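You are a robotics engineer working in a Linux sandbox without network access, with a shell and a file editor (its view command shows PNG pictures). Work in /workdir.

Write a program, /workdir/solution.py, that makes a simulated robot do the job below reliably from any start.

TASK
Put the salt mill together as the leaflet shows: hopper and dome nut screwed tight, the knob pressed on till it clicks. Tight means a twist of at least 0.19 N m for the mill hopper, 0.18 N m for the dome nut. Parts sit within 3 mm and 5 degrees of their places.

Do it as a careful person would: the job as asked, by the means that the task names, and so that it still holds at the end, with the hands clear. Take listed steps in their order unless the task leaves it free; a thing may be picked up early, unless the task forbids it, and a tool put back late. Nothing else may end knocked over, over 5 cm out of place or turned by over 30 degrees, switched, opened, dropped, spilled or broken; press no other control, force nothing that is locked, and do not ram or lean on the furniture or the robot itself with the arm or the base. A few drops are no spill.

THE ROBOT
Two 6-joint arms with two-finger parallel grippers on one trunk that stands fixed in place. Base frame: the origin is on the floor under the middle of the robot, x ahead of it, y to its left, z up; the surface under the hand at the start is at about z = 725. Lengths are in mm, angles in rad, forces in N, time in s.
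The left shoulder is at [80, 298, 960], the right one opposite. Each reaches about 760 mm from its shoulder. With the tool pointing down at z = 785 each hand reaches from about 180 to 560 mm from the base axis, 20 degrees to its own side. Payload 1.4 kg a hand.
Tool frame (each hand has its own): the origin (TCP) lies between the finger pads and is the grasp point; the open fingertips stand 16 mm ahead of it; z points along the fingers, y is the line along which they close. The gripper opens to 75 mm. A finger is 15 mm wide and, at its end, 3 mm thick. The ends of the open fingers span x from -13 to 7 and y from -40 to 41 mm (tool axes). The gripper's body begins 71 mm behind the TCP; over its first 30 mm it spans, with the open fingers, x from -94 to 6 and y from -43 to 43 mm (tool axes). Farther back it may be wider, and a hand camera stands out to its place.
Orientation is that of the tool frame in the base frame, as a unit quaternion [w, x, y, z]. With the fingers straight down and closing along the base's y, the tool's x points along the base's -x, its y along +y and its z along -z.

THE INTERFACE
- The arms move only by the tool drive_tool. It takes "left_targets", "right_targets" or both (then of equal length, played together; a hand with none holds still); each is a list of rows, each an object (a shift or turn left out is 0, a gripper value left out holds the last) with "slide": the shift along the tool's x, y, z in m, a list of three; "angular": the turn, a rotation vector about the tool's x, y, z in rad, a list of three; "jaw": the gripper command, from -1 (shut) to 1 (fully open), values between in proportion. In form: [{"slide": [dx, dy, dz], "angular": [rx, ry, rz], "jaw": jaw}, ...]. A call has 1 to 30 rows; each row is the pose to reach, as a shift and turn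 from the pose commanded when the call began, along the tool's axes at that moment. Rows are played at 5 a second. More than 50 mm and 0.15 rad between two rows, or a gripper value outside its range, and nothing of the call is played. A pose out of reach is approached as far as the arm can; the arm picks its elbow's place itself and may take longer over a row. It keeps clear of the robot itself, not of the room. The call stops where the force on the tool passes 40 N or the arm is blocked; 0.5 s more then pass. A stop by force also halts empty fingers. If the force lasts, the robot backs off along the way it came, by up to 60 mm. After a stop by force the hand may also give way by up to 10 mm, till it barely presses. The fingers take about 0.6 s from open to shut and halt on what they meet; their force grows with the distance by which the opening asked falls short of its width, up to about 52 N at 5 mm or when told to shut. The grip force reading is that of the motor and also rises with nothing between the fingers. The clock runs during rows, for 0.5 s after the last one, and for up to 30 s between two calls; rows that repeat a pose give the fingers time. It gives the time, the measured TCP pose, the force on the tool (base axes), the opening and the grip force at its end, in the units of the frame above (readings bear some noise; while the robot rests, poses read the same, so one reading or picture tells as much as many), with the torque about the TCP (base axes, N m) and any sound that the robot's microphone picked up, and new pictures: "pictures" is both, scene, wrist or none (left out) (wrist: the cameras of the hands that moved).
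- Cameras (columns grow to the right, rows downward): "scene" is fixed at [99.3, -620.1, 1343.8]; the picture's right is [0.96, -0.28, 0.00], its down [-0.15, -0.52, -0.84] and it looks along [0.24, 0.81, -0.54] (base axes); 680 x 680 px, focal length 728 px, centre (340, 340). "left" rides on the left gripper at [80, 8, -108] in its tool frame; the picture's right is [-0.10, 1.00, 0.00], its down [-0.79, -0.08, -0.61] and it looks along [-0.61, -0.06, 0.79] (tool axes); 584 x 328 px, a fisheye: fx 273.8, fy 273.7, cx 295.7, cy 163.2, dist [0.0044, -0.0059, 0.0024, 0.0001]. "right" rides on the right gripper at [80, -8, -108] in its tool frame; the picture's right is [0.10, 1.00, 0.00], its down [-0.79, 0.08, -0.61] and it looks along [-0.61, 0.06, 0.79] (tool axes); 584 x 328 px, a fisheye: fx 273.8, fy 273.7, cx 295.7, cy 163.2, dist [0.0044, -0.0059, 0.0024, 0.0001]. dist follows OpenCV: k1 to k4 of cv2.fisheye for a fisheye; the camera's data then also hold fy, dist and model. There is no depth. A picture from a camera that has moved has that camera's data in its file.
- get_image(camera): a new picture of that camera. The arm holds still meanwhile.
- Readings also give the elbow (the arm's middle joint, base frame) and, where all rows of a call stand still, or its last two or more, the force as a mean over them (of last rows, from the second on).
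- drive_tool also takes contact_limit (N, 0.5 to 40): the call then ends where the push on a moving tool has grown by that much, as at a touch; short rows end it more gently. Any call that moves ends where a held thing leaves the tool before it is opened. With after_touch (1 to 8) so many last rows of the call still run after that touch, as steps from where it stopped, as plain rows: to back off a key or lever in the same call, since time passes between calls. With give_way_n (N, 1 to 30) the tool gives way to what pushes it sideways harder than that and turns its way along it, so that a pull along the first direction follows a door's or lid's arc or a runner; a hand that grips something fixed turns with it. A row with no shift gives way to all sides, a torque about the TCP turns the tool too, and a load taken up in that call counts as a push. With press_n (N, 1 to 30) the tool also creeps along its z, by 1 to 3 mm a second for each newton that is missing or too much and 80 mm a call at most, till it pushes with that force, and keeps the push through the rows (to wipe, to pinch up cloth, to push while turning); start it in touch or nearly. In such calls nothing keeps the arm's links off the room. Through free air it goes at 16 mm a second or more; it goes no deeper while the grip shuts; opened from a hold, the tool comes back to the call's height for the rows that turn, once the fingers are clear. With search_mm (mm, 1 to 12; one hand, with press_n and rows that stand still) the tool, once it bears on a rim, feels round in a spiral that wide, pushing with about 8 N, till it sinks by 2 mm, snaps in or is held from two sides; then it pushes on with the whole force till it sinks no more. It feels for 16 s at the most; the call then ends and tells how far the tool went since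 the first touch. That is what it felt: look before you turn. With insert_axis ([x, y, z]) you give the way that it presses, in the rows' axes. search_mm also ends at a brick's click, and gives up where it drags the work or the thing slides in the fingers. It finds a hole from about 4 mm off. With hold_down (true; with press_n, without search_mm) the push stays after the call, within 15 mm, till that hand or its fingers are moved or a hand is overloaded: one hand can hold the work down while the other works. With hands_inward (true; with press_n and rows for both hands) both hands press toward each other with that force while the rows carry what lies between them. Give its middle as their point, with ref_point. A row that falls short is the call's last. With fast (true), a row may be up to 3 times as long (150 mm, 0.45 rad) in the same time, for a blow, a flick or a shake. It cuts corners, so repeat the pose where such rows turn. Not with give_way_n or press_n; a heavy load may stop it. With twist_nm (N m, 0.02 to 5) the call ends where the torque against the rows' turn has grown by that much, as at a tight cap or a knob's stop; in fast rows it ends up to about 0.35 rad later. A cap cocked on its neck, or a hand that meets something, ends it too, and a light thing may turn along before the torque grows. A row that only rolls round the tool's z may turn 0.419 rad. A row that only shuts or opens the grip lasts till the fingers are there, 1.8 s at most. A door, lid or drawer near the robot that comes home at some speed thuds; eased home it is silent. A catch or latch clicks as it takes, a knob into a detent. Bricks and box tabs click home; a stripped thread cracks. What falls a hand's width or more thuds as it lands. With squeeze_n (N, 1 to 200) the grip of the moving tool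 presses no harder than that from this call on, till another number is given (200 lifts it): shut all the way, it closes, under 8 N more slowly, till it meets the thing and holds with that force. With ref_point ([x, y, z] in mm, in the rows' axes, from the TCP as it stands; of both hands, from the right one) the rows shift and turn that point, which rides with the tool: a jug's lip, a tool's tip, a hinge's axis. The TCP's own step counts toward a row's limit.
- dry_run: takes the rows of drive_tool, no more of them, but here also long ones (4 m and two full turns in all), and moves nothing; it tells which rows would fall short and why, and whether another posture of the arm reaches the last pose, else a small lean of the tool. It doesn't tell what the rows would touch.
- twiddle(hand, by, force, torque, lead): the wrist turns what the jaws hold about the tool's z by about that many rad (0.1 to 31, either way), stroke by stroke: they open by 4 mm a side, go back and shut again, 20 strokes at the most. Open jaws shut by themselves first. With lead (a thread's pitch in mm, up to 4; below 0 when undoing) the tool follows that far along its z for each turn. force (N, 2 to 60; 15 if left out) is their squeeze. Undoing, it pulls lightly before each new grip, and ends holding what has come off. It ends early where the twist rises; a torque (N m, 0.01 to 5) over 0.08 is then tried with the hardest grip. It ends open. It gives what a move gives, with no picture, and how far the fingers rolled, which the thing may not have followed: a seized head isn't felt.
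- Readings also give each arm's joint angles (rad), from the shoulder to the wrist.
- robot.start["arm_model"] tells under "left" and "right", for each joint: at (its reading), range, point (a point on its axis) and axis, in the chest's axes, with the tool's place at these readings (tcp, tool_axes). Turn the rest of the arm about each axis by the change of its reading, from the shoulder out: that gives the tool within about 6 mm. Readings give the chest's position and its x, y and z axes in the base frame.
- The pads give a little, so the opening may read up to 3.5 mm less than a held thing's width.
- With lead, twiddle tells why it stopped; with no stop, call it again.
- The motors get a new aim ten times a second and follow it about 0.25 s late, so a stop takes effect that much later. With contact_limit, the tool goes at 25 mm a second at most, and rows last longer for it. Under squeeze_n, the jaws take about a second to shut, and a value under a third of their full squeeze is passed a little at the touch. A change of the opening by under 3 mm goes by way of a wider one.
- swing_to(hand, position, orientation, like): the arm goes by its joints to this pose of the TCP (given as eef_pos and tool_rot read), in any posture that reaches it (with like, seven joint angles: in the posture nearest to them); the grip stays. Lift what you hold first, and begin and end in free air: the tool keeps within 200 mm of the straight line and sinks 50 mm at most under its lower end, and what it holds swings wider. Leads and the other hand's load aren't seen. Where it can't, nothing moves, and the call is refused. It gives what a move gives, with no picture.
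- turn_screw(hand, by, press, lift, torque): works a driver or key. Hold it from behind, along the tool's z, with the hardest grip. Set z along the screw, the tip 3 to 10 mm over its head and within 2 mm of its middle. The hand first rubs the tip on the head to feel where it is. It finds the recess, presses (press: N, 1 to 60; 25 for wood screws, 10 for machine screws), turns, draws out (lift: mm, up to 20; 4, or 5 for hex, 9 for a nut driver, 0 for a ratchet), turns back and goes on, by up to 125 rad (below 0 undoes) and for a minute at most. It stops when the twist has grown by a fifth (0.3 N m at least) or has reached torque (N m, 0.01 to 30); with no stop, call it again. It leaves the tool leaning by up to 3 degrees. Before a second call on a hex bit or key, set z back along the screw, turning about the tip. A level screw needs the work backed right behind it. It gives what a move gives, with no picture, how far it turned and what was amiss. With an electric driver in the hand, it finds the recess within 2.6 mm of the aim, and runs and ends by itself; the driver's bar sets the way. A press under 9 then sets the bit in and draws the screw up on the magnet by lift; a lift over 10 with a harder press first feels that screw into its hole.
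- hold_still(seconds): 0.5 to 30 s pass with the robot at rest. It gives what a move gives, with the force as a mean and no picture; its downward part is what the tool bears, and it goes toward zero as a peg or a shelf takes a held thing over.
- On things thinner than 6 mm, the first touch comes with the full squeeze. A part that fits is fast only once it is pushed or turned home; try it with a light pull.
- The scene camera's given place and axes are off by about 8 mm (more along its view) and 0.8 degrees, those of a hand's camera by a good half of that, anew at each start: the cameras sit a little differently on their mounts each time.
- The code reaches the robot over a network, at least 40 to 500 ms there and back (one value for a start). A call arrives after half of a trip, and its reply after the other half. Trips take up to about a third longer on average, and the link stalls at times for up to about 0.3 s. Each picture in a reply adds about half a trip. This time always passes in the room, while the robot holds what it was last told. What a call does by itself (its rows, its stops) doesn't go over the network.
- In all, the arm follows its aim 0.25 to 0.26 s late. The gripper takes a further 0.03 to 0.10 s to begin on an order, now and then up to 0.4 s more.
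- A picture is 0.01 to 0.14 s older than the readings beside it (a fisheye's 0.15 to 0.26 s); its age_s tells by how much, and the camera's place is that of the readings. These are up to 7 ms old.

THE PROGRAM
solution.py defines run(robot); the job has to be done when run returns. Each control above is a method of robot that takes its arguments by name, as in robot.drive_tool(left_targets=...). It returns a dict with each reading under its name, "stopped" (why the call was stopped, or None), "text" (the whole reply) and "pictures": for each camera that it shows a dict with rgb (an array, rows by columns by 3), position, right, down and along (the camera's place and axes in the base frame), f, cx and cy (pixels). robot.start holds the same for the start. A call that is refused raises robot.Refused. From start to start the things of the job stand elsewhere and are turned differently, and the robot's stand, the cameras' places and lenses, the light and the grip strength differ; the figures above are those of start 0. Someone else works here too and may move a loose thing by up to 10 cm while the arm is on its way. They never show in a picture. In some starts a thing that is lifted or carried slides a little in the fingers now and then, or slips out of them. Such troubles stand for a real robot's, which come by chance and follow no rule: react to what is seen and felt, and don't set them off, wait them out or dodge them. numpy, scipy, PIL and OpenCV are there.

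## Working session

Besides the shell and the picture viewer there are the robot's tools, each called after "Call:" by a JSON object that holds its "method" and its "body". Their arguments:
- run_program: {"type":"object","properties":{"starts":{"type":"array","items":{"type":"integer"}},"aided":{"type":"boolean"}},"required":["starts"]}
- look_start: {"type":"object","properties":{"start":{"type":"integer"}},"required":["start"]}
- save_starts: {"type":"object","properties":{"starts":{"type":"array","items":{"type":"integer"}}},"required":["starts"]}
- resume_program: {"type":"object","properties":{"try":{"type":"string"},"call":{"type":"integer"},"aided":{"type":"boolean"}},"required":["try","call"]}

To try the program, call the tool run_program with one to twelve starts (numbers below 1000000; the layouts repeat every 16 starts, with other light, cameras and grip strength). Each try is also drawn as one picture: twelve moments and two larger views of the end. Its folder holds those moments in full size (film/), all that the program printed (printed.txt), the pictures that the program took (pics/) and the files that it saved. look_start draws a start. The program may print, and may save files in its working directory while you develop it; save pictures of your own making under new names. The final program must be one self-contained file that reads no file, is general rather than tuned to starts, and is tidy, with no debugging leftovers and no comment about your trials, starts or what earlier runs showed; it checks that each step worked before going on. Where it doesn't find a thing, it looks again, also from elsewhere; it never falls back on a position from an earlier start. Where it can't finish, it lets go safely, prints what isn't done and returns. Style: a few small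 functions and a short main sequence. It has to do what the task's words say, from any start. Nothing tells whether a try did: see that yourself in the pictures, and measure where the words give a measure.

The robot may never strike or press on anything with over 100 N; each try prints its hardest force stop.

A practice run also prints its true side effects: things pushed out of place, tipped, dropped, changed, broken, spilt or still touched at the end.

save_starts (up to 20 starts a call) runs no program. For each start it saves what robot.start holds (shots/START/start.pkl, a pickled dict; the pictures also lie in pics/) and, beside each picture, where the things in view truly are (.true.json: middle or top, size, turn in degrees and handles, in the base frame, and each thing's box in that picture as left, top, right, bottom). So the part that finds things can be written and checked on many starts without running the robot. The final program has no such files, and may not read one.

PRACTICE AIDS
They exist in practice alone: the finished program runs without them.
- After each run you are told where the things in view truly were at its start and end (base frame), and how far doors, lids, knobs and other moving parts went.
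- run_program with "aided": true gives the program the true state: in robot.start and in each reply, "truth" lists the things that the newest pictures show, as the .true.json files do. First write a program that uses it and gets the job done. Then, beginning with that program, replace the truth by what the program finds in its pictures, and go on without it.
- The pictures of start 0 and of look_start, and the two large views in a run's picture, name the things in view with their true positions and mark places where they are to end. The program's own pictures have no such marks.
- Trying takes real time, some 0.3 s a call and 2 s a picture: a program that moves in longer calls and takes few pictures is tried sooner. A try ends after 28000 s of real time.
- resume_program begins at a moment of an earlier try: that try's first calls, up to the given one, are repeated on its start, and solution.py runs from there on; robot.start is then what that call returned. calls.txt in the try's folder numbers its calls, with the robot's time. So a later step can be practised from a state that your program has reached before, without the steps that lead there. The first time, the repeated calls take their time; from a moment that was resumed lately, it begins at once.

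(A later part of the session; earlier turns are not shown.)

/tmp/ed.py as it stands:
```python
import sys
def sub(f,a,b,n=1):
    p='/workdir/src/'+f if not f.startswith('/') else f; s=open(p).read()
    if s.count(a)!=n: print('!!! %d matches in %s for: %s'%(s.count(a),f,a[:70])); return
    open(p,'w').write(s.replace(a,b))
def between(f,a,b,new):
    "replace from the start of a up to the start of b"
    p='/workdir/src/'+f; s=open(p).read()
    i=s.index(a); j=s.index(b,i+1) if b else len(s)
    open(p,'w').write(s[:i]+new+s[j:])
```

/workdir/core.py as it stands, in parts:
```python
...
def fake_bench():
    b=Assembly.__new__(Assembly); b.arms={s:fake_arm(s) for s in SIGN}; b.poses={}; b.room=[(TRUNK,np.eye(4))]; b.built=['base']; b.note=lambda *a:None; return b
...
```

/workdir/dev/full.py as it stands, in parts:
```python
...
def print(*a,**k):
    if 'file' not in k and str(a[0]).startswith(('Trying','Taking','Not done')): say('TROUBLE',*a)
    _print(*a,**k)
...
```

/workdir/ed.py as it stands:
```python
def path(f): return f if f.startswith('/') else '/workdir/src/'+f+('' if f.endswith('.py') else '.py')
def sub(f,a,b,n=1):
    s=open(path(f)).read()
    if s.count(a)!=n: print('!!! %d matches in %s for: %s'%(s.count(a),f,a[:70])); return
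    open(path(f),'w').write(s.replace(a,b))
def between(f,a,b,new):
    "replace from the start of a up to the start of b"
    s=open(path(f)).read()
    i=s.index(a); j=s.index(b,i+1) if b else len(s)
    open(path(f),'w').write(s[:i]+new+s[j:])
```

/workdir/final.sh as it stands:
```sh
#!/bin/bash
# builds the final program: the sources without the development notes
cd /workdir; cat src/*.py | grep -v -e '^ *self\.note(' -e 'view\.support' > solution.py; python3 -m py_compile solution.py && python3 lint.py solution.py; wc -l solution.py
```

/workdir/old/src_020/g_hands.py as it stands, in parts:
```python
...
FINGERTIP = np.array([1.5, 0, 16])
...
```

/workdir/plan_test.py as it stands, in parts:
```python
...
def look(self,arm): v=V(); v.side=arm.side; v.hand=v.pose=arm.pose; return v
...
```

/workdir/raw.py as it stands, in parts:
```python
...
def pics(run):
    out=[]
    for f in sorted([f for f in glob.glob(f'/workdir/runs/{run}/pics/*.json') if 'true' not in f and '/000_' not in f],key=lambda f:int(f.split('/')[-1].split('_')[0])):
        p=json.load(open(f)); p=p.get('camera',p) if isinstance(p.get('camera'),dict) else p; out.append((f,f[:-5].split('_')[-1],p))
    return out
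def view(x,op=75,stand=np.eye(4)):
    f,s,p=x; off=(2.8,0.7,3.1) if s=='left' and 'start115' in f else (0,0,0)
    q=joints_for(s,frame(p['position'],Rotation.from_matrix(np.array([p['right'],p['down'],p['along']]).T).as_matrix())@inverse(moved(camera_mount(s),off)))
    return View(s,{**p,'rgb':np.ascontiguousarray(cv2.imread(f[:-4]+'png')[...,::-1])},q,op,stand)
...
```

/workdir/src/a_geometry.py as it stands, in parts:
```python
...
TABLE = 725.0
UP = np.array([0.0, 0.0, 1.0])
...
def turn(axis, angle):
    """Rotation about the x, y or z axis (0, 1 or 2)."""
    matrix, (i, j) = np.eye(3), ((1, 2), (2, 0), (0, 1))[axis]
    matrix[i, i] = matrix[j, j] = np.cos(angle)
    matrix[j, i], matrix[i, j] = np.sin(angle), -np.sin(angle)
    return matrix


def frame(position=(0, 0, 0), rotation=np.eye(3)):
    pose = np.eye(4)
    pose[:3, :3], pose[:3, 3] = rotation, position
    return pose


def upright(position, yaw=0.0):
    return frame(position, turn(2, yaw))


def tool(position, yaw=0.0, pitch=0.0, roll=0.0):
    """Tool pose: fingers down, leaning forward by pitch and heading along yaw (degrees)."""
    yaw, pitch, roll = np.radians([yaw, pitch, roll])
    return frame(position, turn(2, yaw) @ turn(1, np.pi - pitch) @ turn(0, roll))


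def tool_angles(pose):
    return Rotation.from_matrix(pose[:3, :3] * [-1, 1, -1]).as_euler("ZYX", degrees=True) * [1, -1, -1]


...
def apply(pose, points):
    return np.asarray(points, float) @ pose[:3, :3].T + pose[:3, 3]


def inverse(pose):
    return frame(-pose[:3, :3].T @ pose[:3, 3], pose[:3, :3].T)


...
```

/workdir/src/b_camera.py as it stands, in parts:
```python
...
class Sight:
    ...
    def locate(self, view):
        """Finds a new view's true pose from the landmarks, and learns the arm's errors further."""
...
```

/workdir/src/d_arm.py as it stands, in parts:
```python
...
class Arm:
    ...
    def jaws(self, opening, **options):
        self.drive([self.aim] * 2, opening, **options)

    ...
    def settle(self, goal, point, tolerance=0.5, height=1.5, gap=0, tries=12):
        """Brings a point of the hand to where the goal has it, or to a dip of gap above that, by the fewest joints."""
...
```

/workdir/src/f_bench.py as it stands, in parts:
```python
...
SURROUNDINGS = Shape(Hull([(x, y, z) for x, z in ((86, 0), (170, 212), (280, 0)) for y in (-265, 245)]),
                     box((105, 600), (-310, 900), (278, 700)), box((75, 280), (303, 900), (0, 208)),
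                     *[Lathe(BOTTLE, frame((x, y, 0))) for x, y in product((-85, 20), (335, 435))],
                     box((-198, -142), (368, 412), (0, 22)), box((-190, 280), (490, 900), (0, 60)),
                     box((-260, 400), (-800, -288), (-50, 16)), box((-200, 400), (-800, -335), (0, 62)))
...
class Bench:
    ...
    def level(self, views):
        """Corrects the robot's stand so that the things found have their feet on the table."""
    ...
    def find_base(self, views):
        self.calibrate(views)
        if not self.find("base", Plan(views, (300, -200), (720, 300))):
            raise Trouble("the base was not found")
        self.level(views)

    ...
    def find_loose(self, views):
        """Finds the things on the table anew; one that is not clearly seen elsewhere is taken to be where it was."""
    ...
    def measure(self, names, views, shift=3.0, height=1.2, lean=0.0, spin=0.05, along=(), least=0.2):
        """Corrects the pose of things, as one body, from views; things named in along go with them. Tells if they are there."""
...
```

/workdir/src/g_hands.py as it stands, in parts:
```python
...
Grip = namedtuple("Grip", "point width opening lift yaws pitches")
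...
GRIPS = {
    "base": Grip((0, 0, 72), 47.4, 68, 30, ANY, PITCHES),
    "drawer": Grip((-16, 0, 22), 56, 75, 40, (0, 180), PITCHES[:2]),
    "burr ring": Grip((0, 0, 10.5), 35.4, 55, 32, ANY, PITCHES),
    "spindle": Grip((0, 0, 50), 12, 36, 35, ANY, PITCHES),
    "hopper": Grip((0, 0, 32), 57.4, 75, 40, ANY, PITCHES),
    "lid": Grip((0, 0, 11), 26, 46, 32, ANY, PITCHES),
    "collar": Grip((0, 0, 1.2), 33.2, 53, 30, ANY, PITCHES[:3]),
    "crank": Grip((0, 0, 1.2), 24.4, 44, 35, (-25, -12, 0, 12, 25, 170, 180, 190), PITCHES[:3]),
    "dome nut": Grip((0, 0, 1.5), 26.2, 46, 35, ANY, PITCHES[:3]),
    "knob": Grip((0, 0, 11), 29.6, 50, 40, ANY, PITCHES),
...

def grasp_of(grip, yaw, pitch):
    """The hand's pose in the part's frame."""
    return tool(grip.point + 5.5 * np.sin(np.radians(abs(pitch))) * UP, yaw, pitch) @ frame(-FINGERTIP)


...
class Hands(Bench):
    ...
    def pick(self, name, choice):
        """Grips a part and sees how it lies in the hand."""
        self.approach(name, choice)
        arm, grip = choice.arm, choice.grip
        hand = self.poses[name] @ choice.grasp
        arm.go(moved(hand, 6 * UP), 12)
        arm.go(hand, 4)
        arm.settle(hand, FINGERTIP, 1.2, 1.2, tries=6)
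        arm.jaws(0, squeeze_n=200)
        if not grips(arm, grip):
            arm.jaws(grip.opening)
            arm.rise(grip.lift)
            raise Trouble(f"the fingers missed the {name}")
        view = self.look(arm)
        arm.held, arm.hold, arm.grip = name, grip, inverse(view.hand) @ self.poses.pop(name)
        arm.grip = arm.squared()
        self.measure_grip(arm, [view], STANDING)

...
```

```bash
cd /workdir && cat > e4.py <<'E'
from ed import *
sub('g_hands','''def grasp_of(grip, yaw, pitch):
    """The hand's pose in the part's frame."""
    return tool(grip.point + 5.5 * np.sin(np.radians(abs(pitch))) * UP, yaw, pitch) @ frame(-FINGERTIP)
''','''def is_flat(grip):
    return grip.point[2] < 5


def grasp_of(grip, yaw, pitch):
    """The hand's pose in the part's frame. On a flat part, leaning fingers reach a little past the middle."""
    lean = 5.5 * np.sin(np.radians(pitch))
    return tool(grip.point + turn(2, np.radians(yaw)) @ [lean * is_flat(grip), 0, abs(lean)], yaw, pitch) @ frame(-FINGERTIP)
''')
sub('g_hands','"collar": Grip((0, 0, 1.2)','"collar": Grip((0, 0, 0.6)')
sub('g_hands','"dome nut": Grip((0, 0, 1.5)','"dome nut": Grip((0, 0, 1.2)')
sub('g_hands','''        arm.settle(hand, FINGERTIP, 1.2, 1.2, tries=6)
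        arm.jaws(0, squeeze_n=200)
        if not grips''','''        if is_flat(grip):
            self.measure([name], [self.look(arm)], 2, 1, spin=0.02, least=0.45)
        arm.settle(self.poses[name] @ choice.grasp, FINGERTIP, 1.2, 0.9 if is_flat(grip) else 1.2, tries=6)
        arm.jaws(0, squeeze_n=200)
        if not grips''')
E
./py e4.py && diff old/v032/g_hands.py src/g_hands.py; cat > t4.py <<'E'
from raw import *
run='032_start116'
P=pics(run); views=[view(x) for x in P[:22]]
b=fake_bench(); b.find_base(views); b.origin=b.poses['base'][:2,3]; b.room.append((SURROUNDINGS,frame((*b.origin,TABLE)))); b.find_loose(views); b.level(views)
stand=b.arms['left'].stand
for x in P[22:48]: b.sight.locate(view(x,53,stand))
Q=pics('034_start116'); b.poses={'base':b.poses['base'],'collar':upright((517,21,TABLE))}
b.note=lambda t,n,v,m,q: print('q',q)
v=b.sight.locate(view(P[48],53,stand)); b.measure(['collar'],[v],height=0.4,least=0.28); print(b.poses['collar'][:3,3])
v=b.sight.locate(view(Q[0],53.4,stand))
tip=lambda: apply(inverse(upright(b.poses['collar'][:3,3],np.radians(tool_angles(v.hand)[0])))@v.hand,FINGERTIP)
print('before',tip()); b.measure(['collar'],[v],2,1,spin=0.02,least=0.45); print(b.poses['collar'][:3,3],'after',tip(),'wanted',apply(grasp_of(GRIPS['collar'],0,27),FINGERTIP))
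E
(./py t4.py &  timeout 400 ./py plan_test.py "range(16)" > p2.txt; wait); tail -40 p2.txt | cut -c1-220
```

```text
16c16
<     "collar": Grip((0, 0, 1.2), 33.2, 53, 30, ANY, PITCHES[:3]),
---
>     "collar": Grip((0, 0, 0.6), 33.2, 53, 30, ANY, PITCHES[:3]),
18c18
<     "dome nut": Grip((0, 0, 1.5), 26.2, 46, 35, ANY, PITCHES[:3]),
---
>     "dome nut": Grip((0, 0, 1.2), 26.2, 46, 35, ANY, PITCHES[:3]),
32a33,36
> def is_flat(grip):
>     return grip.point[2] < 5
> 
> 
34,35c38,40
<     """The hand's pose in the part's frame."""
<     return tool(grip.point + 5.5 * np.sin(np.radians(abs(pitch))) * UP, yaw, pitch) @ frame(-FINGERTIP)
---
>     """The hand's pose in the part's frame. On a flat part, leaning fingers reach a little past the middle."""
>     lean = 5.5 * np.sin(np.radians(pitch))
>     return tool(grip.point + turn(2, np.radians(yaw)) @ [lean * is_flat(grip), 0, abs(lean)], yaw, pitch) @ frame(-FINGERTIP)
111c116,118
<         arm.settle(hand, FINGERTIP, 1.2, 1.2, tries=6)
---
>         if is_flat(grip):
>             self.measure([name], [self.look(arm)], 2, 1, spin=0.02, least=0.45)
>         arm.settle(self.poses[name] @ choice.grasp, FINGERTIP, 1.2, 0.9 if is_flat(grip) else 1.2, tries=6)
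q 0.6963120567375887
[516.76  21.69 724.87]
before [-0.18  0.3   6.02]
q 0.6933333333333334
[516.68  22.06 724.33] after [0.08 0.02 6.56] wanted [2.5 0.  3.1]
0  ASIDE dome:l0 draw:l2 ASIDE cran:r1 ASIDE dome:l0 base:r0 burr:l0 spin:l0 hopp:l0 arc140 lid:r0 coll:l0 cran:l3 dome:l0 arc140 knob:r2 | 269 calls 704s cpu 27
1  ASIDE knob:r0 ASIDE draw:l2 draw:r1 ASIDE burr:l2 ASIDE lid:r0 base:r0 burr:l0 spin:l0 hopp:l1 arc140 lid:r0 coll:r1 ASIDE cran:r1 cran:r2 dome:l0 arc140 knob:r0 | 289 calls 747s cpu 25
2  ASIDE hopp:l0 draw:l1 ASIDE coll:r0 base:l2 burr:l0 spin:l0 hopp:l1 arc140 lid:r1 coll:r0 cran:r1 dome:l0 arc140 knob:r0 | 251 calls 643s cpu 19
3  draw:l4 base:l0 burr:l0 spin:l0 hopp:l0 arc140 lid:l0 coll:r1 cran:r1 dome:l0 arc140 knob:r0 | 228 calls 585s cpu 16
4  ASIDE lid:r0 ASIDE coll:l1 draw:l1 ASIDE cran:l2 ASIDE knob:l0 ASIDE lid:r0 base:l0 burr:l1 spin:l0 hopp:l2 arc140 lid:l0 coll:l0 cran:l0 dome:l0 arc140 knob:r1 | 281 calls 731s cpu 24
5  ASIDE draw:l1 draw:r1 ASIDE knob:r0 base:l0 burr:l1 spin:l0 hopp:l1 arc140 lid:r0 coll:r2 cran:r2 dome:l0 arc140 knob:r0 | 253 calls 659s cpu 21
6  ASIDE hopp:r0 ASIDE cran:l0 ASIDE draw:l2 draw:r1 ASIDE burr:l4 base:l2 burr:l0 spin:l0 hopp:r0 arc140 lid:r0 coll:r0 cran:l0 dome:r0 arc140 knob:r1 | 275 calls 717s cpu 22
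7  ASIDE cran:r0 draw:l1 base:l0 burr:l0 spin:l0 hopp:l1 arc140 lid:l1 coll:l0 cran:r1 dome:l0 arc140 knob:r0 | 240 calls 626s cpu 19
8  ASIDE knob:l0 draw:l1 ASIDE burr:l3 base:l0 burr:l0 spin:l0 hopp:l1 arc140 lid:l0 coll:r0 cran:r1 dome:r1 arc140 knob:r1 | 249 calls 637s cpu 19
9  ASIDE draw:r1 draw:l1 ASIDE lid:l0 ASIDE dome:r0 base:l0 burr:l1 spin:l0 hopp:l0 arc140 lid:l0 coll:r8 cran:l1 dome:l0 arc140 knob:r0 | 269 calls 709s cpu 22
10  ASIDE draw:l1 draw:r1 ASIDE lid:l0 ASIDE coll:r1 base:l0 burr:l0 spin:l1 hopp:l1 arc140 lid:l0 coll:r0 cran:r4 dome:l0 arc140 knob:r0 | 263 calls 686s cpu 21
11  ASIDE knob:r0 draw:l1 ASIDE burr:l2 base:l0 burr:r0 spin:l0 hopp:l0 arc140 lid:r0 coll:r2 cran:r1 dome:l1 arc140 knob:r0 | 260 calls 682s cpu 19
12  ASIDE hopp:r0 ASIDE knob:l0 draw:l1 base:l0 burr:l3 spin:l0 hopp:r0 arc140 lid:r0 coll:r0 cran:r2 dome:r5 arc140 knob:l1 | 253 calls 653s cpu 19
13  ASIDE lid:r0 ASIDE draw:r2 draw:r2 ASIDE cran:l7 base:r0 burr:l1 spin:l0 hopp:l2 arc140 lid:r0 coll:r0 cran:l0 dome:l0 arc140 knob:l1 | 269 calls 711s cpu 21
14  ASIDE knob:l0 draw:l1 base:l0 burr:l1 spin:l0 hopp:l1 arc140 lid:r1 coll:r1 cran:r1 dome:l0 arc140 knob:l0 | 241 calls 628s cpu 17
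15  ASIDE cran:r2 ASIDE draw:r2 draw:l1 base:r0 burr:l5 spin:l0 hopp:l0 arc140 lid:r0 coll:r0 ASIDE cran:r3 cran:r1 dome:l0 arc140 knob:r0 | 273 calls 717s cpu 22
```

```bash
cd /workdir && ./final.sh && cp solution.py old/solution_035.py && mkdir -p old/v035 && cp src/*.py old/v035/ && diff old/solution_032.py solution.py | wc -l; df -h /workdir | tail -1
```

```text
undefined []
unused []
unused attrs set()
edges unused locals {'eye'}
screw long 30
long lines []
False False
1897 solution.py
26
/dev/vda        252G  8.4G   73G  11% /
```

Call:
{"method": "run_program", "body": {"starts": [116,127,128,129,130,131,132,133,134,135,136,137]}}

```text
start 116: the program ran to its end; ended at 1481 s after 714 calls; force stops 0; side effects: none; picture: runs/035_start116/film.png
truly, at the start (base frame, mm): mill drawer middle [366.0, 278.0, 746.0], turned -38.0 degrees; burr ring middle [540.0, 279.0, 735.0], turned -92.0 degrees; mill spindle middle [523.0, 370.0, 791.0], turned -101.0 degrees; hopper lid middle [366.0, 82.0, 737.0], turned -85.0 degrees; thrust collar middle [366.0, 157.0, 729.0], turned -31.0 degrees; mill crank middle [444.0, -3.0, 735.0], turned -110.0 degrees; mill hopper middle [412.0, 396.0, 752.0], turned -6.0 degrees; dome nut middle [319.0, -75.0, 735.0], turned -70.0 degrees; crank knob middle [383.0, -38.0, 742.0], turned 114.0 degrees; ale bottle middle [415.0, 490.0, 828.0], turned -104.0 degrees; handle end cap middle [330.0, 545.0, 734.0], turned -90.0 degrees; ale bottle middle [415.0, 590.0, 828.0], turned -82.0 degrees; ale bottle middle [520.0, 490.0, 828.0], turned -95.0 degrees; salt mill base middle [500.0, 155.0, 766.0], turned -90.0 degrees; spindle rest middle [523.0, 370.0, 733.0], turned -101.0 degrees;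 ale bottle middle [520.0, 590.0, 828.0], turned -70.0 degrees
truly, at the end (base frame, mm): mill drawer middle [439.0, 12.0, 758.0], turned -86.0 degrees; mill spindle middle [458.0, 14.0, 848.0], turned 21.0 degrees; hopper lid middle [458.0, 14.0, 858.0], turned -93.0 degrees; thrust collar middle [458.0, 14.0, 879.0], turned 88.0 degrees; mill crank middle [461.0, -20.0, 894.0], turned -85.0 degrees; mill hopper middle [457.0, 14.0, 825.0], turned -138.0 degrees; dome nut middle [458.0, 14.0, 906.0], turned -32.0 degrees; crank knob middle [464.0, -55.0, 907.0], turned 94.0 degrees; ale bottle middle [415.0, 490.0, 828.0], turned -104.0 degrees; ale bottle middle [520.0, 490.0, 828.0], turned -95.0 degrees; ale bottle middle [415.0, 590.0, 828.0], turned -82.0 degrees; handle end cap middle [330.0, 545.0, 734.0], turned -90.0 degrees; spindle rest middle [518.0, 370.0, 733.0], turned -101.0 degrees; ale bottle middle [520.0, 590.0, 828.0], turned -70.0 degrees; linen tray middle [598.0, -337.0, 762.0], turned -90.0 degrees
Trying to put the drawer in: the drawer is not where it was seen
The mill is put together.

start 127: the program ran to its end; ended at 1154 s after 585 calls; force stops 0; side effects: none; picture: runs/035_start127/film.png
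truly, at the start (base frame, mm): mill drawer middle [298.0, 129.0, 746.0], turned -89.0 degrees; burr ring middle [492.0, 116.0, 735.0], turned -122.0 degrees; mill spindle middle [400.0, 236.0, 791.0], turned -129.0 degrees; hopper lid middle [406.0, -145.0, 737.0], turned -28.0 degrees; thrust collar middle [289.0, -228.0, 729.0], turned 53.0 degrees; mill crank middle [318.0, -7.0, 735.0], turned 146.0 degrees; mill hopper middle [298.0, 216.0, 752.0], turned 103.0 degrees; dome nut middle [294.0, -164.0, 735.0], turned -45.0 degrees; crank knob middle [295.0, -99.0, 742.0], turned -41.0 degrees; ale bottle middle [365.0, 340.0, 828.0], turned -104.0 degrees; spindle rest middle [400.0, 236.0, 733.0], turned -129.0 degrees; salt mill base middle [450.0, 5.0, 766.0], turned -90.0 degrees; ale bottle middle [470.0, 340.0, 828.0], turned -95.0 degrees; ale bottle middle [365.0, 440.0, 828.0], turned -82.0 degrees; handle end cap middle [280.0, 395.0, 734.0], turned -90.0 degrees; ale bottle middle [470.0, 440.0, 828.0], turned -70.0 degrees
truly, at the end (base frame, mm): mill drawer middle [388.0, 9.0, 758.0], turned -91.0 degrees; hopper lid middle [407.0, 8.0, 858.0], turned -12.0 degrees; thrust collar middle [408.0, 7.0, 879.0], turned -57.0 degrees; mill crank middle [408.0, -27.0, 894.0], turned -89.0 degrees; mill hopper middle [407.0, 8.0, 825.0], turned 106.0 degrees; dome nut middle [407.0, 7.0, 906.0], turned 115.0 degrees; crank knob middle [409.0, -63.0, 907.0], turned -82.0 degrees; ale bottle middle [365.0, 340.0, 828.0], turned -104.0 degrees; ale bottle middle [365.0, 440.0, 828.0], turned -82.0 degrees; ale bottle middle [470.0, 340.0, 828.0], turned -95.0 degrees; ale bottle middle [470.0, 440.0, 828.0], turned -70.0 degrees; handle end cap middle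 [280.0, 395.0, 734.0], turned -90.0 degrees; spindle rest middle [397.0, 237.0, 733.0], turned -129.0 degrees; linen tray middle [548.0, -487.0, 762.0], turned -90.0 degrees; caddy base middle [415.0, 615.0, 736.0], turned -90.0 degrees; steel mixing bowl middle [700.0, 430.0, 1112.0], turned 90.0 degrees
The mill is put together.

start 128: the program ran to its end; ended at 1368 s after 645 calls; force stops 0; side effects: none; picture: runs/035_start128/film.png
truly, at the start (base frame, mm): mill drawer middle [287.0, 265.0, 746.0], turned -164.0 degrees; burr ring middle [379.0, 165.0, 735.0], turned -90.0 degrees; mill spindle middle [386.0, 281.0, 791.0], turned -80.0 degrees; hopper lid middle [465.0, -87.0, 737.0], turned -145.0 degrees; thrust collar middle [266.0, -101.0, 729.0], turned 71.0 degrees; mill crank middle [382.0, -79.0, 735.0], turned -107.0 degrees; mill hopper middle [303.0, 149.0, 752.0], turned 112.0 degrees; dome nut middle [294.0, 32.0, 735.0], turned -20.0 degrees; crank knob middle [505.0, -179.0, 742.0], turned -73.0 degrees; ale bottle middle [365.0, 390.0, 828.0], turned -104.0 degrees; ale bottle middle [470.0, 390.0, 828.0], turned -95.0 degrees; spindle rest middle [386.0, 281.0, 733.0], turned -80.0 degrees; ale bottle middle [365.0, 490.0, 828.0], turned -82.0 degrees; salt mill base middle [450.0, 55.0, 766.0], turned -90.0 degrees; handle end cap middle [280.0, 445.0, 734.0], turned -90.0 degrees; ale bottle middle [470.0, 490.0, 828.0], turned -70.0 degrees
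truly, at the end (base frame, mm): mill drawer middle [395.0, 27.0, 758.0], turned -92.0 degrees; hopper lid middle [414.0, 26.0, 858.0], turned -129.0 degrees; thrust collar middle [414.0, 25.0, 879.0], turned -165.0 degrees; mill crank middle [412.0, -9.0, 894.0], turned -93.0 degrees; mill hopper middle [413.0, 26.0, 825.0], turned 101.0 degrees; dome nut middle [414.0, 25.0, 906.0], turned 48.0 degrees; crank knob middle [411.0, -44.0, 907.0], turned -58.0 degrees; ale bottle middle [365.0, 390.0, 828.0], turned -104.0 degrees; ale bottle middle [365.0, 490.0, 828.0], turned -82.0 degrees; ale bottle middle [470.0, 390.0, 828.0], turned -95.0 degrees; ale bottle middle [470.0, 490.0, 828.0], turned -70.0 degrees; handle end cap middle [280.0, 445.0, 734.0], turned -90.0 degrees; spindle rest middle [387.0, 281.0, 733.0], turned -80.0 degrees; linen tray middle [548.0, -437.0, 762.0], turned -90.0 degrees; steel mixing bowl middle [700.0, 480.0, 1112.0], turned 90.0 degrees; salt mill base middle [413.0, 26.0, 766.0], turned -92.0 degrees
Trying to put the drawer in: the dome nut is not where it was seen
The mill is put together.

start 129: the program ran to its end; ended at 1522 s after 677 calls; force stops 0; side effects: none; picture: runs/035_start129/film.png
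truly, at the start (base frame, mm): mill drawer middle [468.0, 89.0, 746.0], turned 14.0 degrees; burr ring middle [552.0, 52.0, 735.0], turned -93.0 degrees; mill spindle middle [568.0, 190.0, 791.0], turned -101.0 degrees; hopper lid middle [365.0, 41.0, 737.0], turned 8.0 degrees; thrust collar middle [461.0, -283.0, 729.0], turned 138.0 degrees; mill crank middle [453.0, -217.0, 735.0], turned -172.0 degrees; mill hopper middle [373.0, 249.0, 752.0], turned -93.0 degrees; dome nut middle [354.0, -151.0, 735.0], turned 80.0 degrees; crank knob middle [424.0, -43.0, 742.0], turned 160.0 degrees; ale bottle middle [465.0, 290.0, 828.0], turned -104.0 degrees; salt mill base middle [550.0, -45.0, 766.0], turned -90.0 degrees; handle end cap middle [380.0, 345.0, 734.0], turned -90.0 degrees; ale bottle middle [570.0, 290.0, 828.0], turned -95.0 degrees; ale bottle middle [465.0, 390.0, 828.0], turned -82.0 degrees; spindle rest middle [568.0, 190.0, 733.0], turned -101.0 degrees; ale bottle middle [570.0, 390.0, 828.0], turned -70.0 degrees
truly, at the end (base frame, mm): mill drawer middle [424.0, 21.0, 758.0], turned -90.0 degrees; mill spindle middle [443.0, 20.0, 848.0], turned 139.0 degrees; hopper lid middle [443.0, 20.0, 858.0], turned 23.0 degrees; thrust collar middle [443.0, 20.0, 879.0], turned 59.0 degrees; mill crank middle [445.0, -14.0, 894.0], turned -87.0 degrees; mill hopper middle [443.0, 21.0, 825.0], turned -134.0 degrees; dome nut middle [443.0, 20.0, 906.0], turned -108.0 degrees; crank knob middle [447.0, -50.0, 907.0], turned 168.0 degrees; ale bottle middle [465.0, 390.0, 828.0], turned -82.0 degrees; ale bottle middle [465.0, 290.0, 828.0], turned -104.0 degrees; handle end cap middle [380.0, 345.0, 734.0], turned -90.0 degrees; ale bottle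 middle [570.0, 390.0, 828.0], turned -70.0 degrees; ale bottle middle [570.0, 290.0, 828.0], turned -95.0 degrees; caddy base middle [515.0, 565.0, 736.0], turned -90.0 degrees; spindle rest middle [562.0, 192.0, 733.0], turned -101.0 degrees
Trying to draw the base within reach: the burr ring is not where it was seen
The mill is put together.

start 130: the program ran to its end; ended at 1433 s after 676 calls; force stops 0; side effects: none; picture: runs/035_start130/film.png
truly, at the start (base frame, mm): mill drawer middle [452.0, 102.0, 746.0], turned -83.0 degrees; burr ring middle [579.0, 133.0, 735.0], turned -91.0 degrees; mill spindle middle [609.0, 238.0, 791.0], turned -102.0 degrees; hopper lid middle [620.0, -117.0, 737.0], turned -18.0 degrees; thrust collar middle [441.0, -67.0, 729.0], turned 90.0 degrees; mill crank middle [522.0, -156.0, 735.0], turned 13.0 degrees; mill hopper middle [399.0, 5.0, 752.0], turned 120.0 degrees; dome nut middle [508.0, 209.0, 735.0], turned 42.0 degrees; crank knob middle [417.0, -143.0, 742.0], turned -131.0 degrees; ale bottle middle [515.0, 340.0, 828.0], turned -104.0 degrees; handle end cap middle [430.0, 395.0, 734.0], turned -90.0 degrees; ale bottle middle [515.0, 440.0, 828.0], turned -82.0 degrees; spindle rest middle [609.0, 238.0, 733.0], turned -102.0 degrees; salt mill base middle [600.0, 5.0, 766.0], turned -90.0 degrees; ale bottle middle [620.0, 340.0, 828.0], turned -95.0 degrees
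truly, at the end (base frame, mm): mill drawer middle [441.0, 6.0, 758.0], turned -88.0 degrees; mill spindle middle [460.0, 6.0, 848.0], turned 78.0 degrees; hopper lid middle [460.0, 5.0, 858.0], turned 4.0 degrees; thrust collar middle [460.0, 6.0, 880.0], turned -74.0 degrees; mill crank middle [462.0, -29.0, 894.0], turned -88.0 degrees; mill hopper middle [459.0, 6.0, 825.0], turned 139.0 degrees; dome nut middle [460.0, 5.0, 906.0], turned 117.0 degrees; crank knob middle [463.0, -65.0, 907.0], turned -139.0 degrees; ale bottle middle [515.0, 340.0, 828.0], turned -104.0 degrees; ale bottle middle [515.0, 440.0, 828.0], turned -82.0 degrees; handle end cap middle [430.0, 395.0, 734.0], turned -90.0 degrees; ale bottle middle [620.0, 340.0, 828.0], turned -95.0 degrees; ale bottle middle [620.0, 440.0, 828.0], turned -70.0 degrees; spindle rest middle [605.0, 239.0, 733.0], turned -102.0 degrees
Trying to put the drawer in: the drawer is not where it was seen
The mill is put together.

start 131: the program ran to its end; ended at 1300 s after 571 calls; force stops 0; side effects: none; picture: runs/035_start131/film.png
truly, at the start (base frame, mm): mill drawer middle [378.0, 130.0, 746.0], turned -90.0 degrees; burr ring middle [521.0, 164.0, 735.0], turned -93.0 degrees; mill spindle middle [442.0, 223.0, 791.0], turned -79.0 degrees; hopper lid middle [363.0, -94.0, 737.0], turned -114.0 degrees; thrust collar middle [537.0, -201.0, 729.0], turned -24.0 degrees; mill crank middle [426.0, -209.0, 735.0], turned 19.0 degrees; mill hopper middle [354.0, 214.0, 752.0], turned 5.0 degrees; dome nut middle [304.0, 60.0, 735.0], turned -65.0 degrees; crank knob middle [326.0, -189.0, 742.0], turned -23.0 degrees; ale bottle middle [415.0, 340.0, 828.0],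 turned -104.0 degrees; salt mill base middle [500.0, 5.0, 766.0], turned -90.0 degrees; spindle rest middle [442.0, 223.0, 733.0], turned -79.0 degrees; ale bottle middle [520.0, 340.0, 828.0], turned -95.0 degrees; handle end cap middle [330.0, 395.0, 734.0], turned -90.0 degrees; ale bottle middle [415.0, 440.0, 828.0], turned -82.0 degrees; leaflet middle [676.0, -2.0, 830.0], turned -92.0 degrees
truly, at the end (base frame, mm): mill drawer middle [440.0, 26.0, 758.0], turned -85.0 degrees; hopper lid middle [458.0, 27.0, 858.0], turned -92.0 degrees; thrust collar middle [458.0, 27.0, 880.0], turned 143.0 degrees; mill crank middle [460.0, -7.0, 894.0], turned -86.0 degrees; mill hopper middle [458.0, 28.0, 825.0], turned -85.0 degrees; dome nut middle [458.0, 27.0, 906.0], turned 26.0 degrees; crank knob middle [463.0, -43.0, 906.0], turned -31.0 degrees; ale bottle middle [415.0, 340.0, 828.0], turned -104.0 degrees; ale bottle middle [415.0, 440.0, 828.0], turned -82.0 degrees; handle end cap middle [330.0, 395.0, 734.0], turned -90.0 degrees; ale bottle middle [520.0, 340.0, 828.0], turned -95.0 degrees; ale bottle middle [520.0, 440.0, 828.0], turned -70.0 degrees; spindle rest middle [439.0, 223.0, 733.0], turned -79.0 degrees; linen tray middle [598.0, -487.0, 762.0], turned -90.0 degrees; caddy base middle [465.0, 615.0, 736.0], turned -90.0 degrees; salt mill base middle [458.0, 28.0, 766.0], turned -85.0 degrees
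Trying to put the drawer in: the hopper is not where it was seen
The mill is put together.

start 132: the program ran to its end; ended at 1311 s after 613 calls; force stops 0; side effects: none; picture: runs/035_start132/film.png
truly, at the start (base frame, mm): mill drawer middle [366.0, 278.0, 746.0], turned -38.0 degrees; burr ring middle [540.0, 279.0, 735.0], turned -92.0 degrees; mill spindle middle [523.0, 370.0, 791.0], turned -101.0 degrees; hopper lid middle [366.0, 82.0, 737.0], turned -85.0 degrees; thrust collar middle [366.0, 157.0, 729.0], turned -31.0 degrees; mill crank middle [444.0, -3.0, 735.0], turned -110.0 degrees; mill hopper middle [412.0, 396.0, 752.0], turned -6.0 degrees; dome nut middle [319.0, -75.0, 735.0], turned -70.0 degrees; crank knob middle [383.0, -38.0, 742.0], turned 114.0 degrees; ale bottle middle [415.0, 490.0, 828.0], turned -104.0 degrees; ale bottle middle [415.0, 590.0, 828.0], turned -82.0 degrees; handle end cap middle [330.0, 545.0, 734.0], turned -90.0 degrees; ale bottle middle [520.0, 490.0, 828.0], turned -95.0 degrees; ale bottle middle [520.0, 590.0, 828.0], turned -70.0 degrees; spindle rest middle [523.0, 370.0, 733.0], turned -101.0 degrees; linen tray middle [598.0, -337.0, 762.0], turned -90.0 degrees
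truly, at the end (base frame, mm): mill drawer middle [437.0, 13.0, 758.0], turned -90.0 degrees; mill spindle middle [457.0, 13.0, 848.0], turned 136.0 degrees; hopper lid middle [456.0, 13.0, 858.0], turned -72.0 degrees; thrust collar middle [457.0, 13.0, 879.0], turned 147.0 degrees; mill crank middle [457.0, -21.0, 894.0], turned -89.0 degrees; mill hopper middle [456.0, 14.0, 825.0], turned -128.0 degrees; dome nut middle [457.0, 13.0, 906.0], turned 129.0 degrees; crank knob middle [458.0, -57.0, 907.0], turned 101.0 degrees; ale bottle middle [415.0, 490.0, 828.0], turned -104.0 degrees; ale bottle middle [520.0, 490.0, 828.0], turned -95.0 degrees; ale bottle middle [415.0, 590.0, 828.0], turned -82.0 degrees; handle end cap middle [330.0, 545.0, 734.0], turned -90.0 degrees; spindle rest middle [520.0, 370.0, 733.0], turned -101.0 degrees; ale bottle middle [520.0, 590.0, 828.0], turned -70.0 degrees; linen tray middle [598.0, -337.0, 762.0], turned -90.0 degrees
The mill is put together.

start 133: the program ran to its end; ended at 1286 s after 706 calls; force stops 0; side effects: none; picture: runs/035_start133/film.png
truly, at the start (base frame, mm): mill drawer middle [346.0, 32.0, 746.0], turned 83.0 degrees; burr ring middle [527.0, 160.0, 735.0], turned -86.0 degrees; mill spindle middle [406.0, 151.0, 791.0], turned -91.0 degrees; hopper lid middle [492.0, -139.0, 737.0], turned -62.0 degrees; thrust collar middle [374.0, -249.0, 729.0], turned -37.0 degrees; mill crank middle [423.0, -163.0, 735.0], turned 90.0 degrees; mill hopper middle [317.0, 296.0, 752.0], turned 6.0 degrees; dome nut middle [335.0, -171.0, 735.0], turned 54.0 degrees; crank knob middle [385.0, -69.0, 742.0], turned -133.0 degrees; spindle rest middle [406.0, 151.0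, 733.0], turned -91.0 degrees; ale bottle middle [415.0, 340.0, 828.0], turned -104.0 degrees; salt mill base middle [500.0, 5.0, 766.0], turned -90.0 degrees; ale bottle middle [520.0, 340.0, 828.0], turned -95.0 degrees; handle end cap middle [330.0, 395.0, 734.0], turned -90.0 degrees; ale bottle middle [415.0, 440.0, 828.0], turned -82.0 degrees; leaflet middle [667.0, 35.0, 830.0], turned -93.0 degrees
truly, at the end (base frame, mm): mill drawer middle [442.0, 20.0, 758.0], turned -88.0 degrees; mill spindle middle [460.0, 21.0, 848.0], turned 79.0 degrees; hopper lid middle [461.0, 21.0, 858.0], turned 13.0 degrees; thrust collar middle [461.0, 21.0, 879.0], turned 112.0 degrees; mill crank middle [462.0, -13.0, 894.0], turned -87.0 degrees; mill hopper middle [460.0, 21.0, 825.0], turned -68.0 degrees; dome nut middle [461.0, 21.0, 906.0], turned -170.0 degrees; crank knob middle [465.0, -49.0, 907.0], turned -144.0 degrees; ale bottle middle [415.0, 340.0, 828.0], turned -104.0 degrees; ale bottle middle [415.0, 440.0, 828.0], turned -82.0 degrees; handle end cap middle [330.0, 395.0, 734.0], turned -90.0 degrees; ale bottle middle [520.0, 340.0, 828.0], turned -95.0 degrees; ale bottle middle [520.0, 440.0, 828.0], turned -70.0 degrees; spindle rest middle [404.0, 153.0, 733.0], turned -91.0 degrees; linen tray middle [598.0, -487.0, 762.0], turned -90.0 degrees; caddy base middle [465.0, 615.0, 736.0], turned -90.0 degrees
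Trying to put the lid on: stopped in row 10 (right hand): the held thing left the tool; the commanded pose is now the measured one
The mill is put together.

start 134: the program ran to its end; ended at 1323 s after 688 calls; force stops 0; side effects: none; picture: runs/035_start134/film.png
truly, at the start (base frame, mm): mill drawer middle [474.0, 154.0, 746.0], turned 38.0 degrees; burr ring middle [656.0, 101.0, 735.0], turned -76.0 degrees; mill spindle middle [618.0, 200.0, 791.0], turned -117.0 degrees; hopper lid middle [571.0, -121.0, 737.0], turned 149.0 degrees; thrust collar middle [422.0, -191.0, 729.0], turned -13.0 degrees; mill crank middle [467.0, 45.0, 735.0], turned -23.0 degrees; mill hopper middle [471.0, -74.0, 752.0], turned -52.0 degrees; dome nut middle [517.0, -204.0, 735.0], turned 142.0 degrees; crank knob middle [461.0, -248.0, 742.0], turned 12.0 degrees; handle end cap middle [430.0, 395.0, 734.0], turned -90.0 degrees; ale bottle middle [515.0, 440.0, 828.0], turned -82.0 degrees; ale bottle middle [515.0, 340.0, 828.0], turned -104.0 degrees; ale bottle middle [620.0, 440.0, 828.0], turned -70.0 degrees; ale bottle middle [620.0, 340.0, 828.0], turned -95.0 degrees; caddy base middle [565.0, 615.0, 736.0], turned -90.0 degrees; salt mill base middle [600.0, 5.0, 766.0], turned -90.0 degrees
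truly, at the end (base frame, mm): mill drawer middle [448.0, 24.0, 758.0], turned -93.0 degrees; hopper lid middle [467.0, 22.0, 858.0], turned -172.0 degrees; thrust collar middle [467.0, 22.0, 879.0], turned -89.0 degrees; mill crank middle [465.0, -12.0, 894.0], turned -93.0 degrees; mill hopper middle [466.0, 23.0, 825.0], turned -37.0 degrees; dome nut middle [467.0, 22.0, 906.0], turned -38.0 degrees; crank knob middle [464.0, -48.0, 907.0], turned 103.0 degrees; ale bottle middle [515.0, 340.0, 828.0], turned -104.0 degrees; ale bottle middle [515.0, 440.0, 828.0], turned -82.0 degrees; handle end cap middle [430.0, 395.0, 734.0], turned -90.0 degrees; ale bottle middle [620.0, 340.0, 828.0], turned -95.0 degrees; ale bottle middle [620.0, 440.0, 828.0], turned -70.0 degrees
The mill is put together.

start 135: the program ran to its end; ended at 1098 s after 589 calls; force stops 0; side effects: none; picture: runs/035_start135/film.png
truly, at the start (base frame, mm): mill drawer middle [353.0, 148.0, 746.0], turned -104.0 degrees; burr ring middle [480.0, 157.0, 735.0], turned -116.0 degrees; mill spindle middle [471.0, 279.0, 791.0], turned -66.0 degrees; hopper lid middle [437.0, -97.0, 737.0], turned -34.0 degrees; thrust collar middle [308.0, -45.0, 729.0], turned -139.0 degrees; mill crank middle [371.0, 50.0, 735.0], turned 25.0 degrees; mill hopper middle [386.0, 291.0, 752.0], turned -179.0 degrees; dome nut middle [296.0, 231.0, 735.0], turned -178.0 degrees; crank knob middle [314.0, -159.0, 742.0], turned -62.0 degrees; ale bottle middle [415.0, 390.0, 828.0], turned -104.0 degrees; spindle rest middle [471.0, 279.0, 733.0], turned -66.0 degrees; salt mill base middle [500.0, 55.0, 766.0], turned -90.0 degrees; ale bottle middle [520.0, 390.0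, 828.0], turned -95.0 degrees; handle end cap middle [330.0, 445.0, 734.0], turned -90.0 degrees; ale bottle middle [415.0, 490.0, 828.0], turned -82.0 degrees; ale bottle middle [520.0, 490.0, 828.0], turned -70.0 degrees
truly, at the end (base frame, mm): mill drawer middle [434.0, 15.0, 758.0], turned -85.0 degrees; mill spindle middle [453.0, 17.0, 848.0], turned 141.0 degrees; hopper lid middle [453.0, 17.0, 858.0], turned -18.0 degrees; thrust collar middle [454.0, 17.0, 879.0], turned 95.0 degrees; mill crank middle [456.0, -17.0, 894.0], turned -85.0 degrees; mill hopper middle [453.0, 17.0, 825.0], turned -160.0 degrees; dome nut middle [453.0, 17.0, 906.0], turned -31.0 degrees; crank knob middle [459.0, -53.0, 907.0], turned -69.0 degrees; ale bottle middle [415.0, 390.0, 828.0], turned -104.0 degrees; ale bottle middle [415.0, 490.0, 828.0], turned -82.0 degrees; handle end cap middle [330.0, 445.0, 734.0], turned -90.0 degrees; ale bottle middle [520.0, 390.0, 828.0], turned -95.0 degrees; ale bottle middle [520.0, 490.0, 828.0], turned -70.0 degrees; spindle rest middle [469.0, 280.0, 733.0], turned -66.0 degrees; linen tray middle [598.0, -437.0, 762.0], turned -90.0 degrees; caddy base middle [465.0, 665.0, 736.0], turned -90.0 degrees
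The mill is put together.

start 136: the program ran to its end; ended at 1446 s after 895 calls; force stops 0; side effects: none; picture: runs/035_start136/film.png
truly, at the start (base frame, mm): mill drawer middle [341.0, 108.0, 746.0], turned -87.0 degrees; mill spindle middle [473.0, 211.0, 791.0], turned -92.0 degrees; hopper lid middle [294.0, -6.0, 737.0], turned -170.0 degrees; thrust collar middle [412.0, -202.0, 729.0], turned -2.0 degrees; mill crank middle [366.0, -131.0, 735.0], turned 26.0 degrees; mill hopper middle [333.0, 275.0, 752.0], turned -178.0 degrees; dome nut middle [541.0, -111.0, 735.0], turned 78.0 degrees; crank knob middle [362.0, 30.0, 742.0], turned 111.0 degrees; ale bottle middle [415.0, 340.0, 828.0], turned -104.0 degrees; ale bottle middle [415.0, 440.0, 828.0], turned -82.0 degrees; ale bottle middle [520.0, 340.0, 828.0], turned -95.0 degrees; salt mill base middle [500.0, 5.0, 766.0], turned -90.0 degrees; handle end cap middle [330.0, 395.0, 734.0], turned -90.0 degrees; spindle rest middle [473.0, 211.0, 733.0], turned -92.0 degrees; ale bottle middle [520.0, 440.0, 828.0], turned -70.0 degrees; leaflet middle [667.0, -21.0, 830.0], turned -86.0 degrees
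truly, at the end (base frame, mm): mill drawer middle [441.0, 16.0, 758.0], turned -85.0 degrees; mill spindle middle [460.0, 19.0, 848.0], turned -169.0 degrees; hopper lid middle [460.0, 18.0, 858.0], turned -144.0 degrees; thrust collar middle [460.0, 19.0, 880.0], turned -24.0 degrees; mill crank middle [494.0, 26.0, 891.0], turned 11.0 degrees; mill hopper middle [460.0, 18.0, 825.0], turned 111.0 degrees; dome nut middle [377.0, 208.0, 737.0], turned -59.0 degrees; crank knob middle [370.0, -144.0, 739.0], turned 102.0 degrees; ale bottle middle [415.0, 340.0, 828.0], turned -104.0 degrees; ale bottle middle [415.0, 440.0, 828.0], turned -82.0 degrees; handle end cap middle [330.0, 395.0, 734.0], turned -90.0 degrees; ale bottle middle [520.0, 340.0, 828.0], turned -95.0 degrees; ale bottle middle [520.0, 440.0, 828.0], turned -70.0 degrees; spindle rest middle [471.0, 212.0, 733.0], turned -92.0 degrees; linen tray middle [598.0, -487.0, 762.0], turned -90.0 degrees; caddy base middle [465.0, 615.0, 736.0], turned -90.0 degrees
Trying to put the collar on: the crank is not where it was seen
Trying to put the dome nut on: stopped in row 12 (right hand): the held thing left the tool; the commanded pose is now the measured one
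Trying to put the dome nut on: stopped in row 7 (right hand): the held thing left the tool; the commanded pose is now the measured one
Trying to put the dome nut on: the dome nut has gone down beside its place
Trying to put the dome nut on: the dome nut has gone down beside its place
Trying to put the dome nut on: the dome nut has gone down beside its place
Not done: put the dome nut on; screw the dome nut tight; press the knob on; point the crank as the leaflet shows; see that the drawer has stayed home

start 137: the program ran to its end; ended at 1373 s after 745 calls; force stops 0; side effects: none; picture: runs/035_start137/film.png
truly, at the start (base frame, mm): mill drawer middle [369.0, 106.0, 746.0], turned 82.0 degrees; burr ring middle [537.0, 215.0, 735.0], turned -85.0 degrees; mill spindle middle [515.0, 310.0, 791.0], turned -68.0 degrees; hopper lid middle [435.0, -4.0, 737.0], turned -106.0 degrees; thrust collar middle [539.0, -77.0, 729.0], turned 77.0 degrees; mill crank middle [441.0, -94.0, 735.0], turned 150.0 degrees; mill hopper middle [423.0, 242.0, 752.0], turned 90.0 degrees; dome nut middle [368.0, 25.0, 735.0], turned -76.0 degrees; crank knob middle [317.0, 15.0, 742.0], turned -73.0 degrees; ale bottle middle [415.0, 440.0, 828.0], turned -104.0 degrees; salt mill base middle [500.0, 105.0, 766.0], turned -90.0 degrees; spindle rest middle [515.0, 310.0, 733.0], turned -68.0 degrees; ale bottle middle [520.0, 440.0, 828.0], turned -95.0 degrees; handle end cap middle [330.0, 495.0, 734.0], turned -90.0 degrees; ale bottle middle [415.0, 540.0, 828.0], turned -82.0 degrees; linen tray middle [598.0, -387.0, 762.0], turned -90.0 degrees
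truly, at the end (base frame, mm): mill drawer middle [432.0, 25.0, 758.0], turned -88.0 degrees; hopper lid middle [451.0, 26.0, 858.0], turned -65.0 degrees; thrust collar middle [451.0, 26.0, 879.0], turned -150.0 degrees; mill crank middle [451.0, -8.0, 894.0], turned -89.0 degrees; mill hopper middle [451.0, 26.0, 825.0], turned 75.0 degrees; dome nut middle [451.0, 26.0, 906.0], turned -35.0 degrees; crank knob middle [451.0, -44.0, 907.0], turned -87.0 degrees; ale bottle middle [415.0, 440.0, 828.0], turned -104.0 degrees; ale bottle middle [415.0, 540.0, 828.0], turned -82.0 degrees; handle end cap middle [330.0, 495.0, 734.0], turned -90.0 degrees; ale bottle middle [520.0, 440.0, 828.0], turned -95.0 degrees; spindle rest middle [510.0, 311.0, 733.0], turned -68.0 degrees; ale bottle middle [520.0, 540.0, 828.0], turned -70.0 degrees; linen tray middle [598.0, -387.0, 762.0], turned -90.0 degrees
Trying to put the drawer in: the fingers missed the drawer
Trying to put the crank on: the fingers missed the crank
The mill is put together.
```

```bash
cd /workdir && cmp solution.py old/solution_035.py && echo same; ls runs/035_start136/pics | grep png | sort -n | tail -125 | tr '\n' ' '
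```

```text
same
440_right.png 441_left.png 446_right.png 447_left.png 455_right.png 456_left.png 465_right.png 466_left.png 471_right.png 472_left.png 475_right.png 476_left.png 479_right.png 482_right.png 486_right.png 487_left.png 489_right.png 490_left.png 496_right.png 497_left.png 515_right.png 516_left.png 520_right.png 521_left.png 524_right.png 525_left.png 528_right.png 534_right.png 543_left.png 545_left.png 547_left.png 549_left.png 551_left.png 553_left.png 557_right.png 559_right.png 561_right.png 563_right.png 565_right.png 567_right.png 569_right.png 572_right.png 574_right.png 584_left.png 586_left.png 588_left.png 590_left.png 592_left.png 594_left.png 597_right.png 599_right.png 601_right.png 603_right.png 605_right.png 607_right.png 610_right.png 613_right.png 616_right.png 621_right.png 622_left.png 625_right.png 626_left.png 645_right.png 646_left.png 676_right.png 677_left.png 685_right.png 686_left.png 698_right.png 701_left.png 703_left.png 705_left.png 707_left.png 709_left.png 711_left.png 714_right.png 716_right.png 718_right.png 720_right.png 722_right.png 724_right.png 727_right.png 730_right.png 734_right.png 739_right.png 740_left.png 742_right.png 743_left.png 784_right.png 785_left.png 801_right.png 802_left.png 814_right.png 817_left.png 819_left.png 822_left.png 824_left.png 826_left.png 828_left.png 831_right.png 833_right.png 835_right.png 837_right.png 839_right.png 841_right.png 845_left.png 848_left.png 852_left.png 857_left.png 858_right.png 860_left.png 861_right.png 877_left.png 878_right.png 897_left.png 898_right.png 905_left.png 906_right.png 910_left.png 911_right.png 930_left.png 931_right.png 940_left.png 941_right.png 952_left.png 
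```

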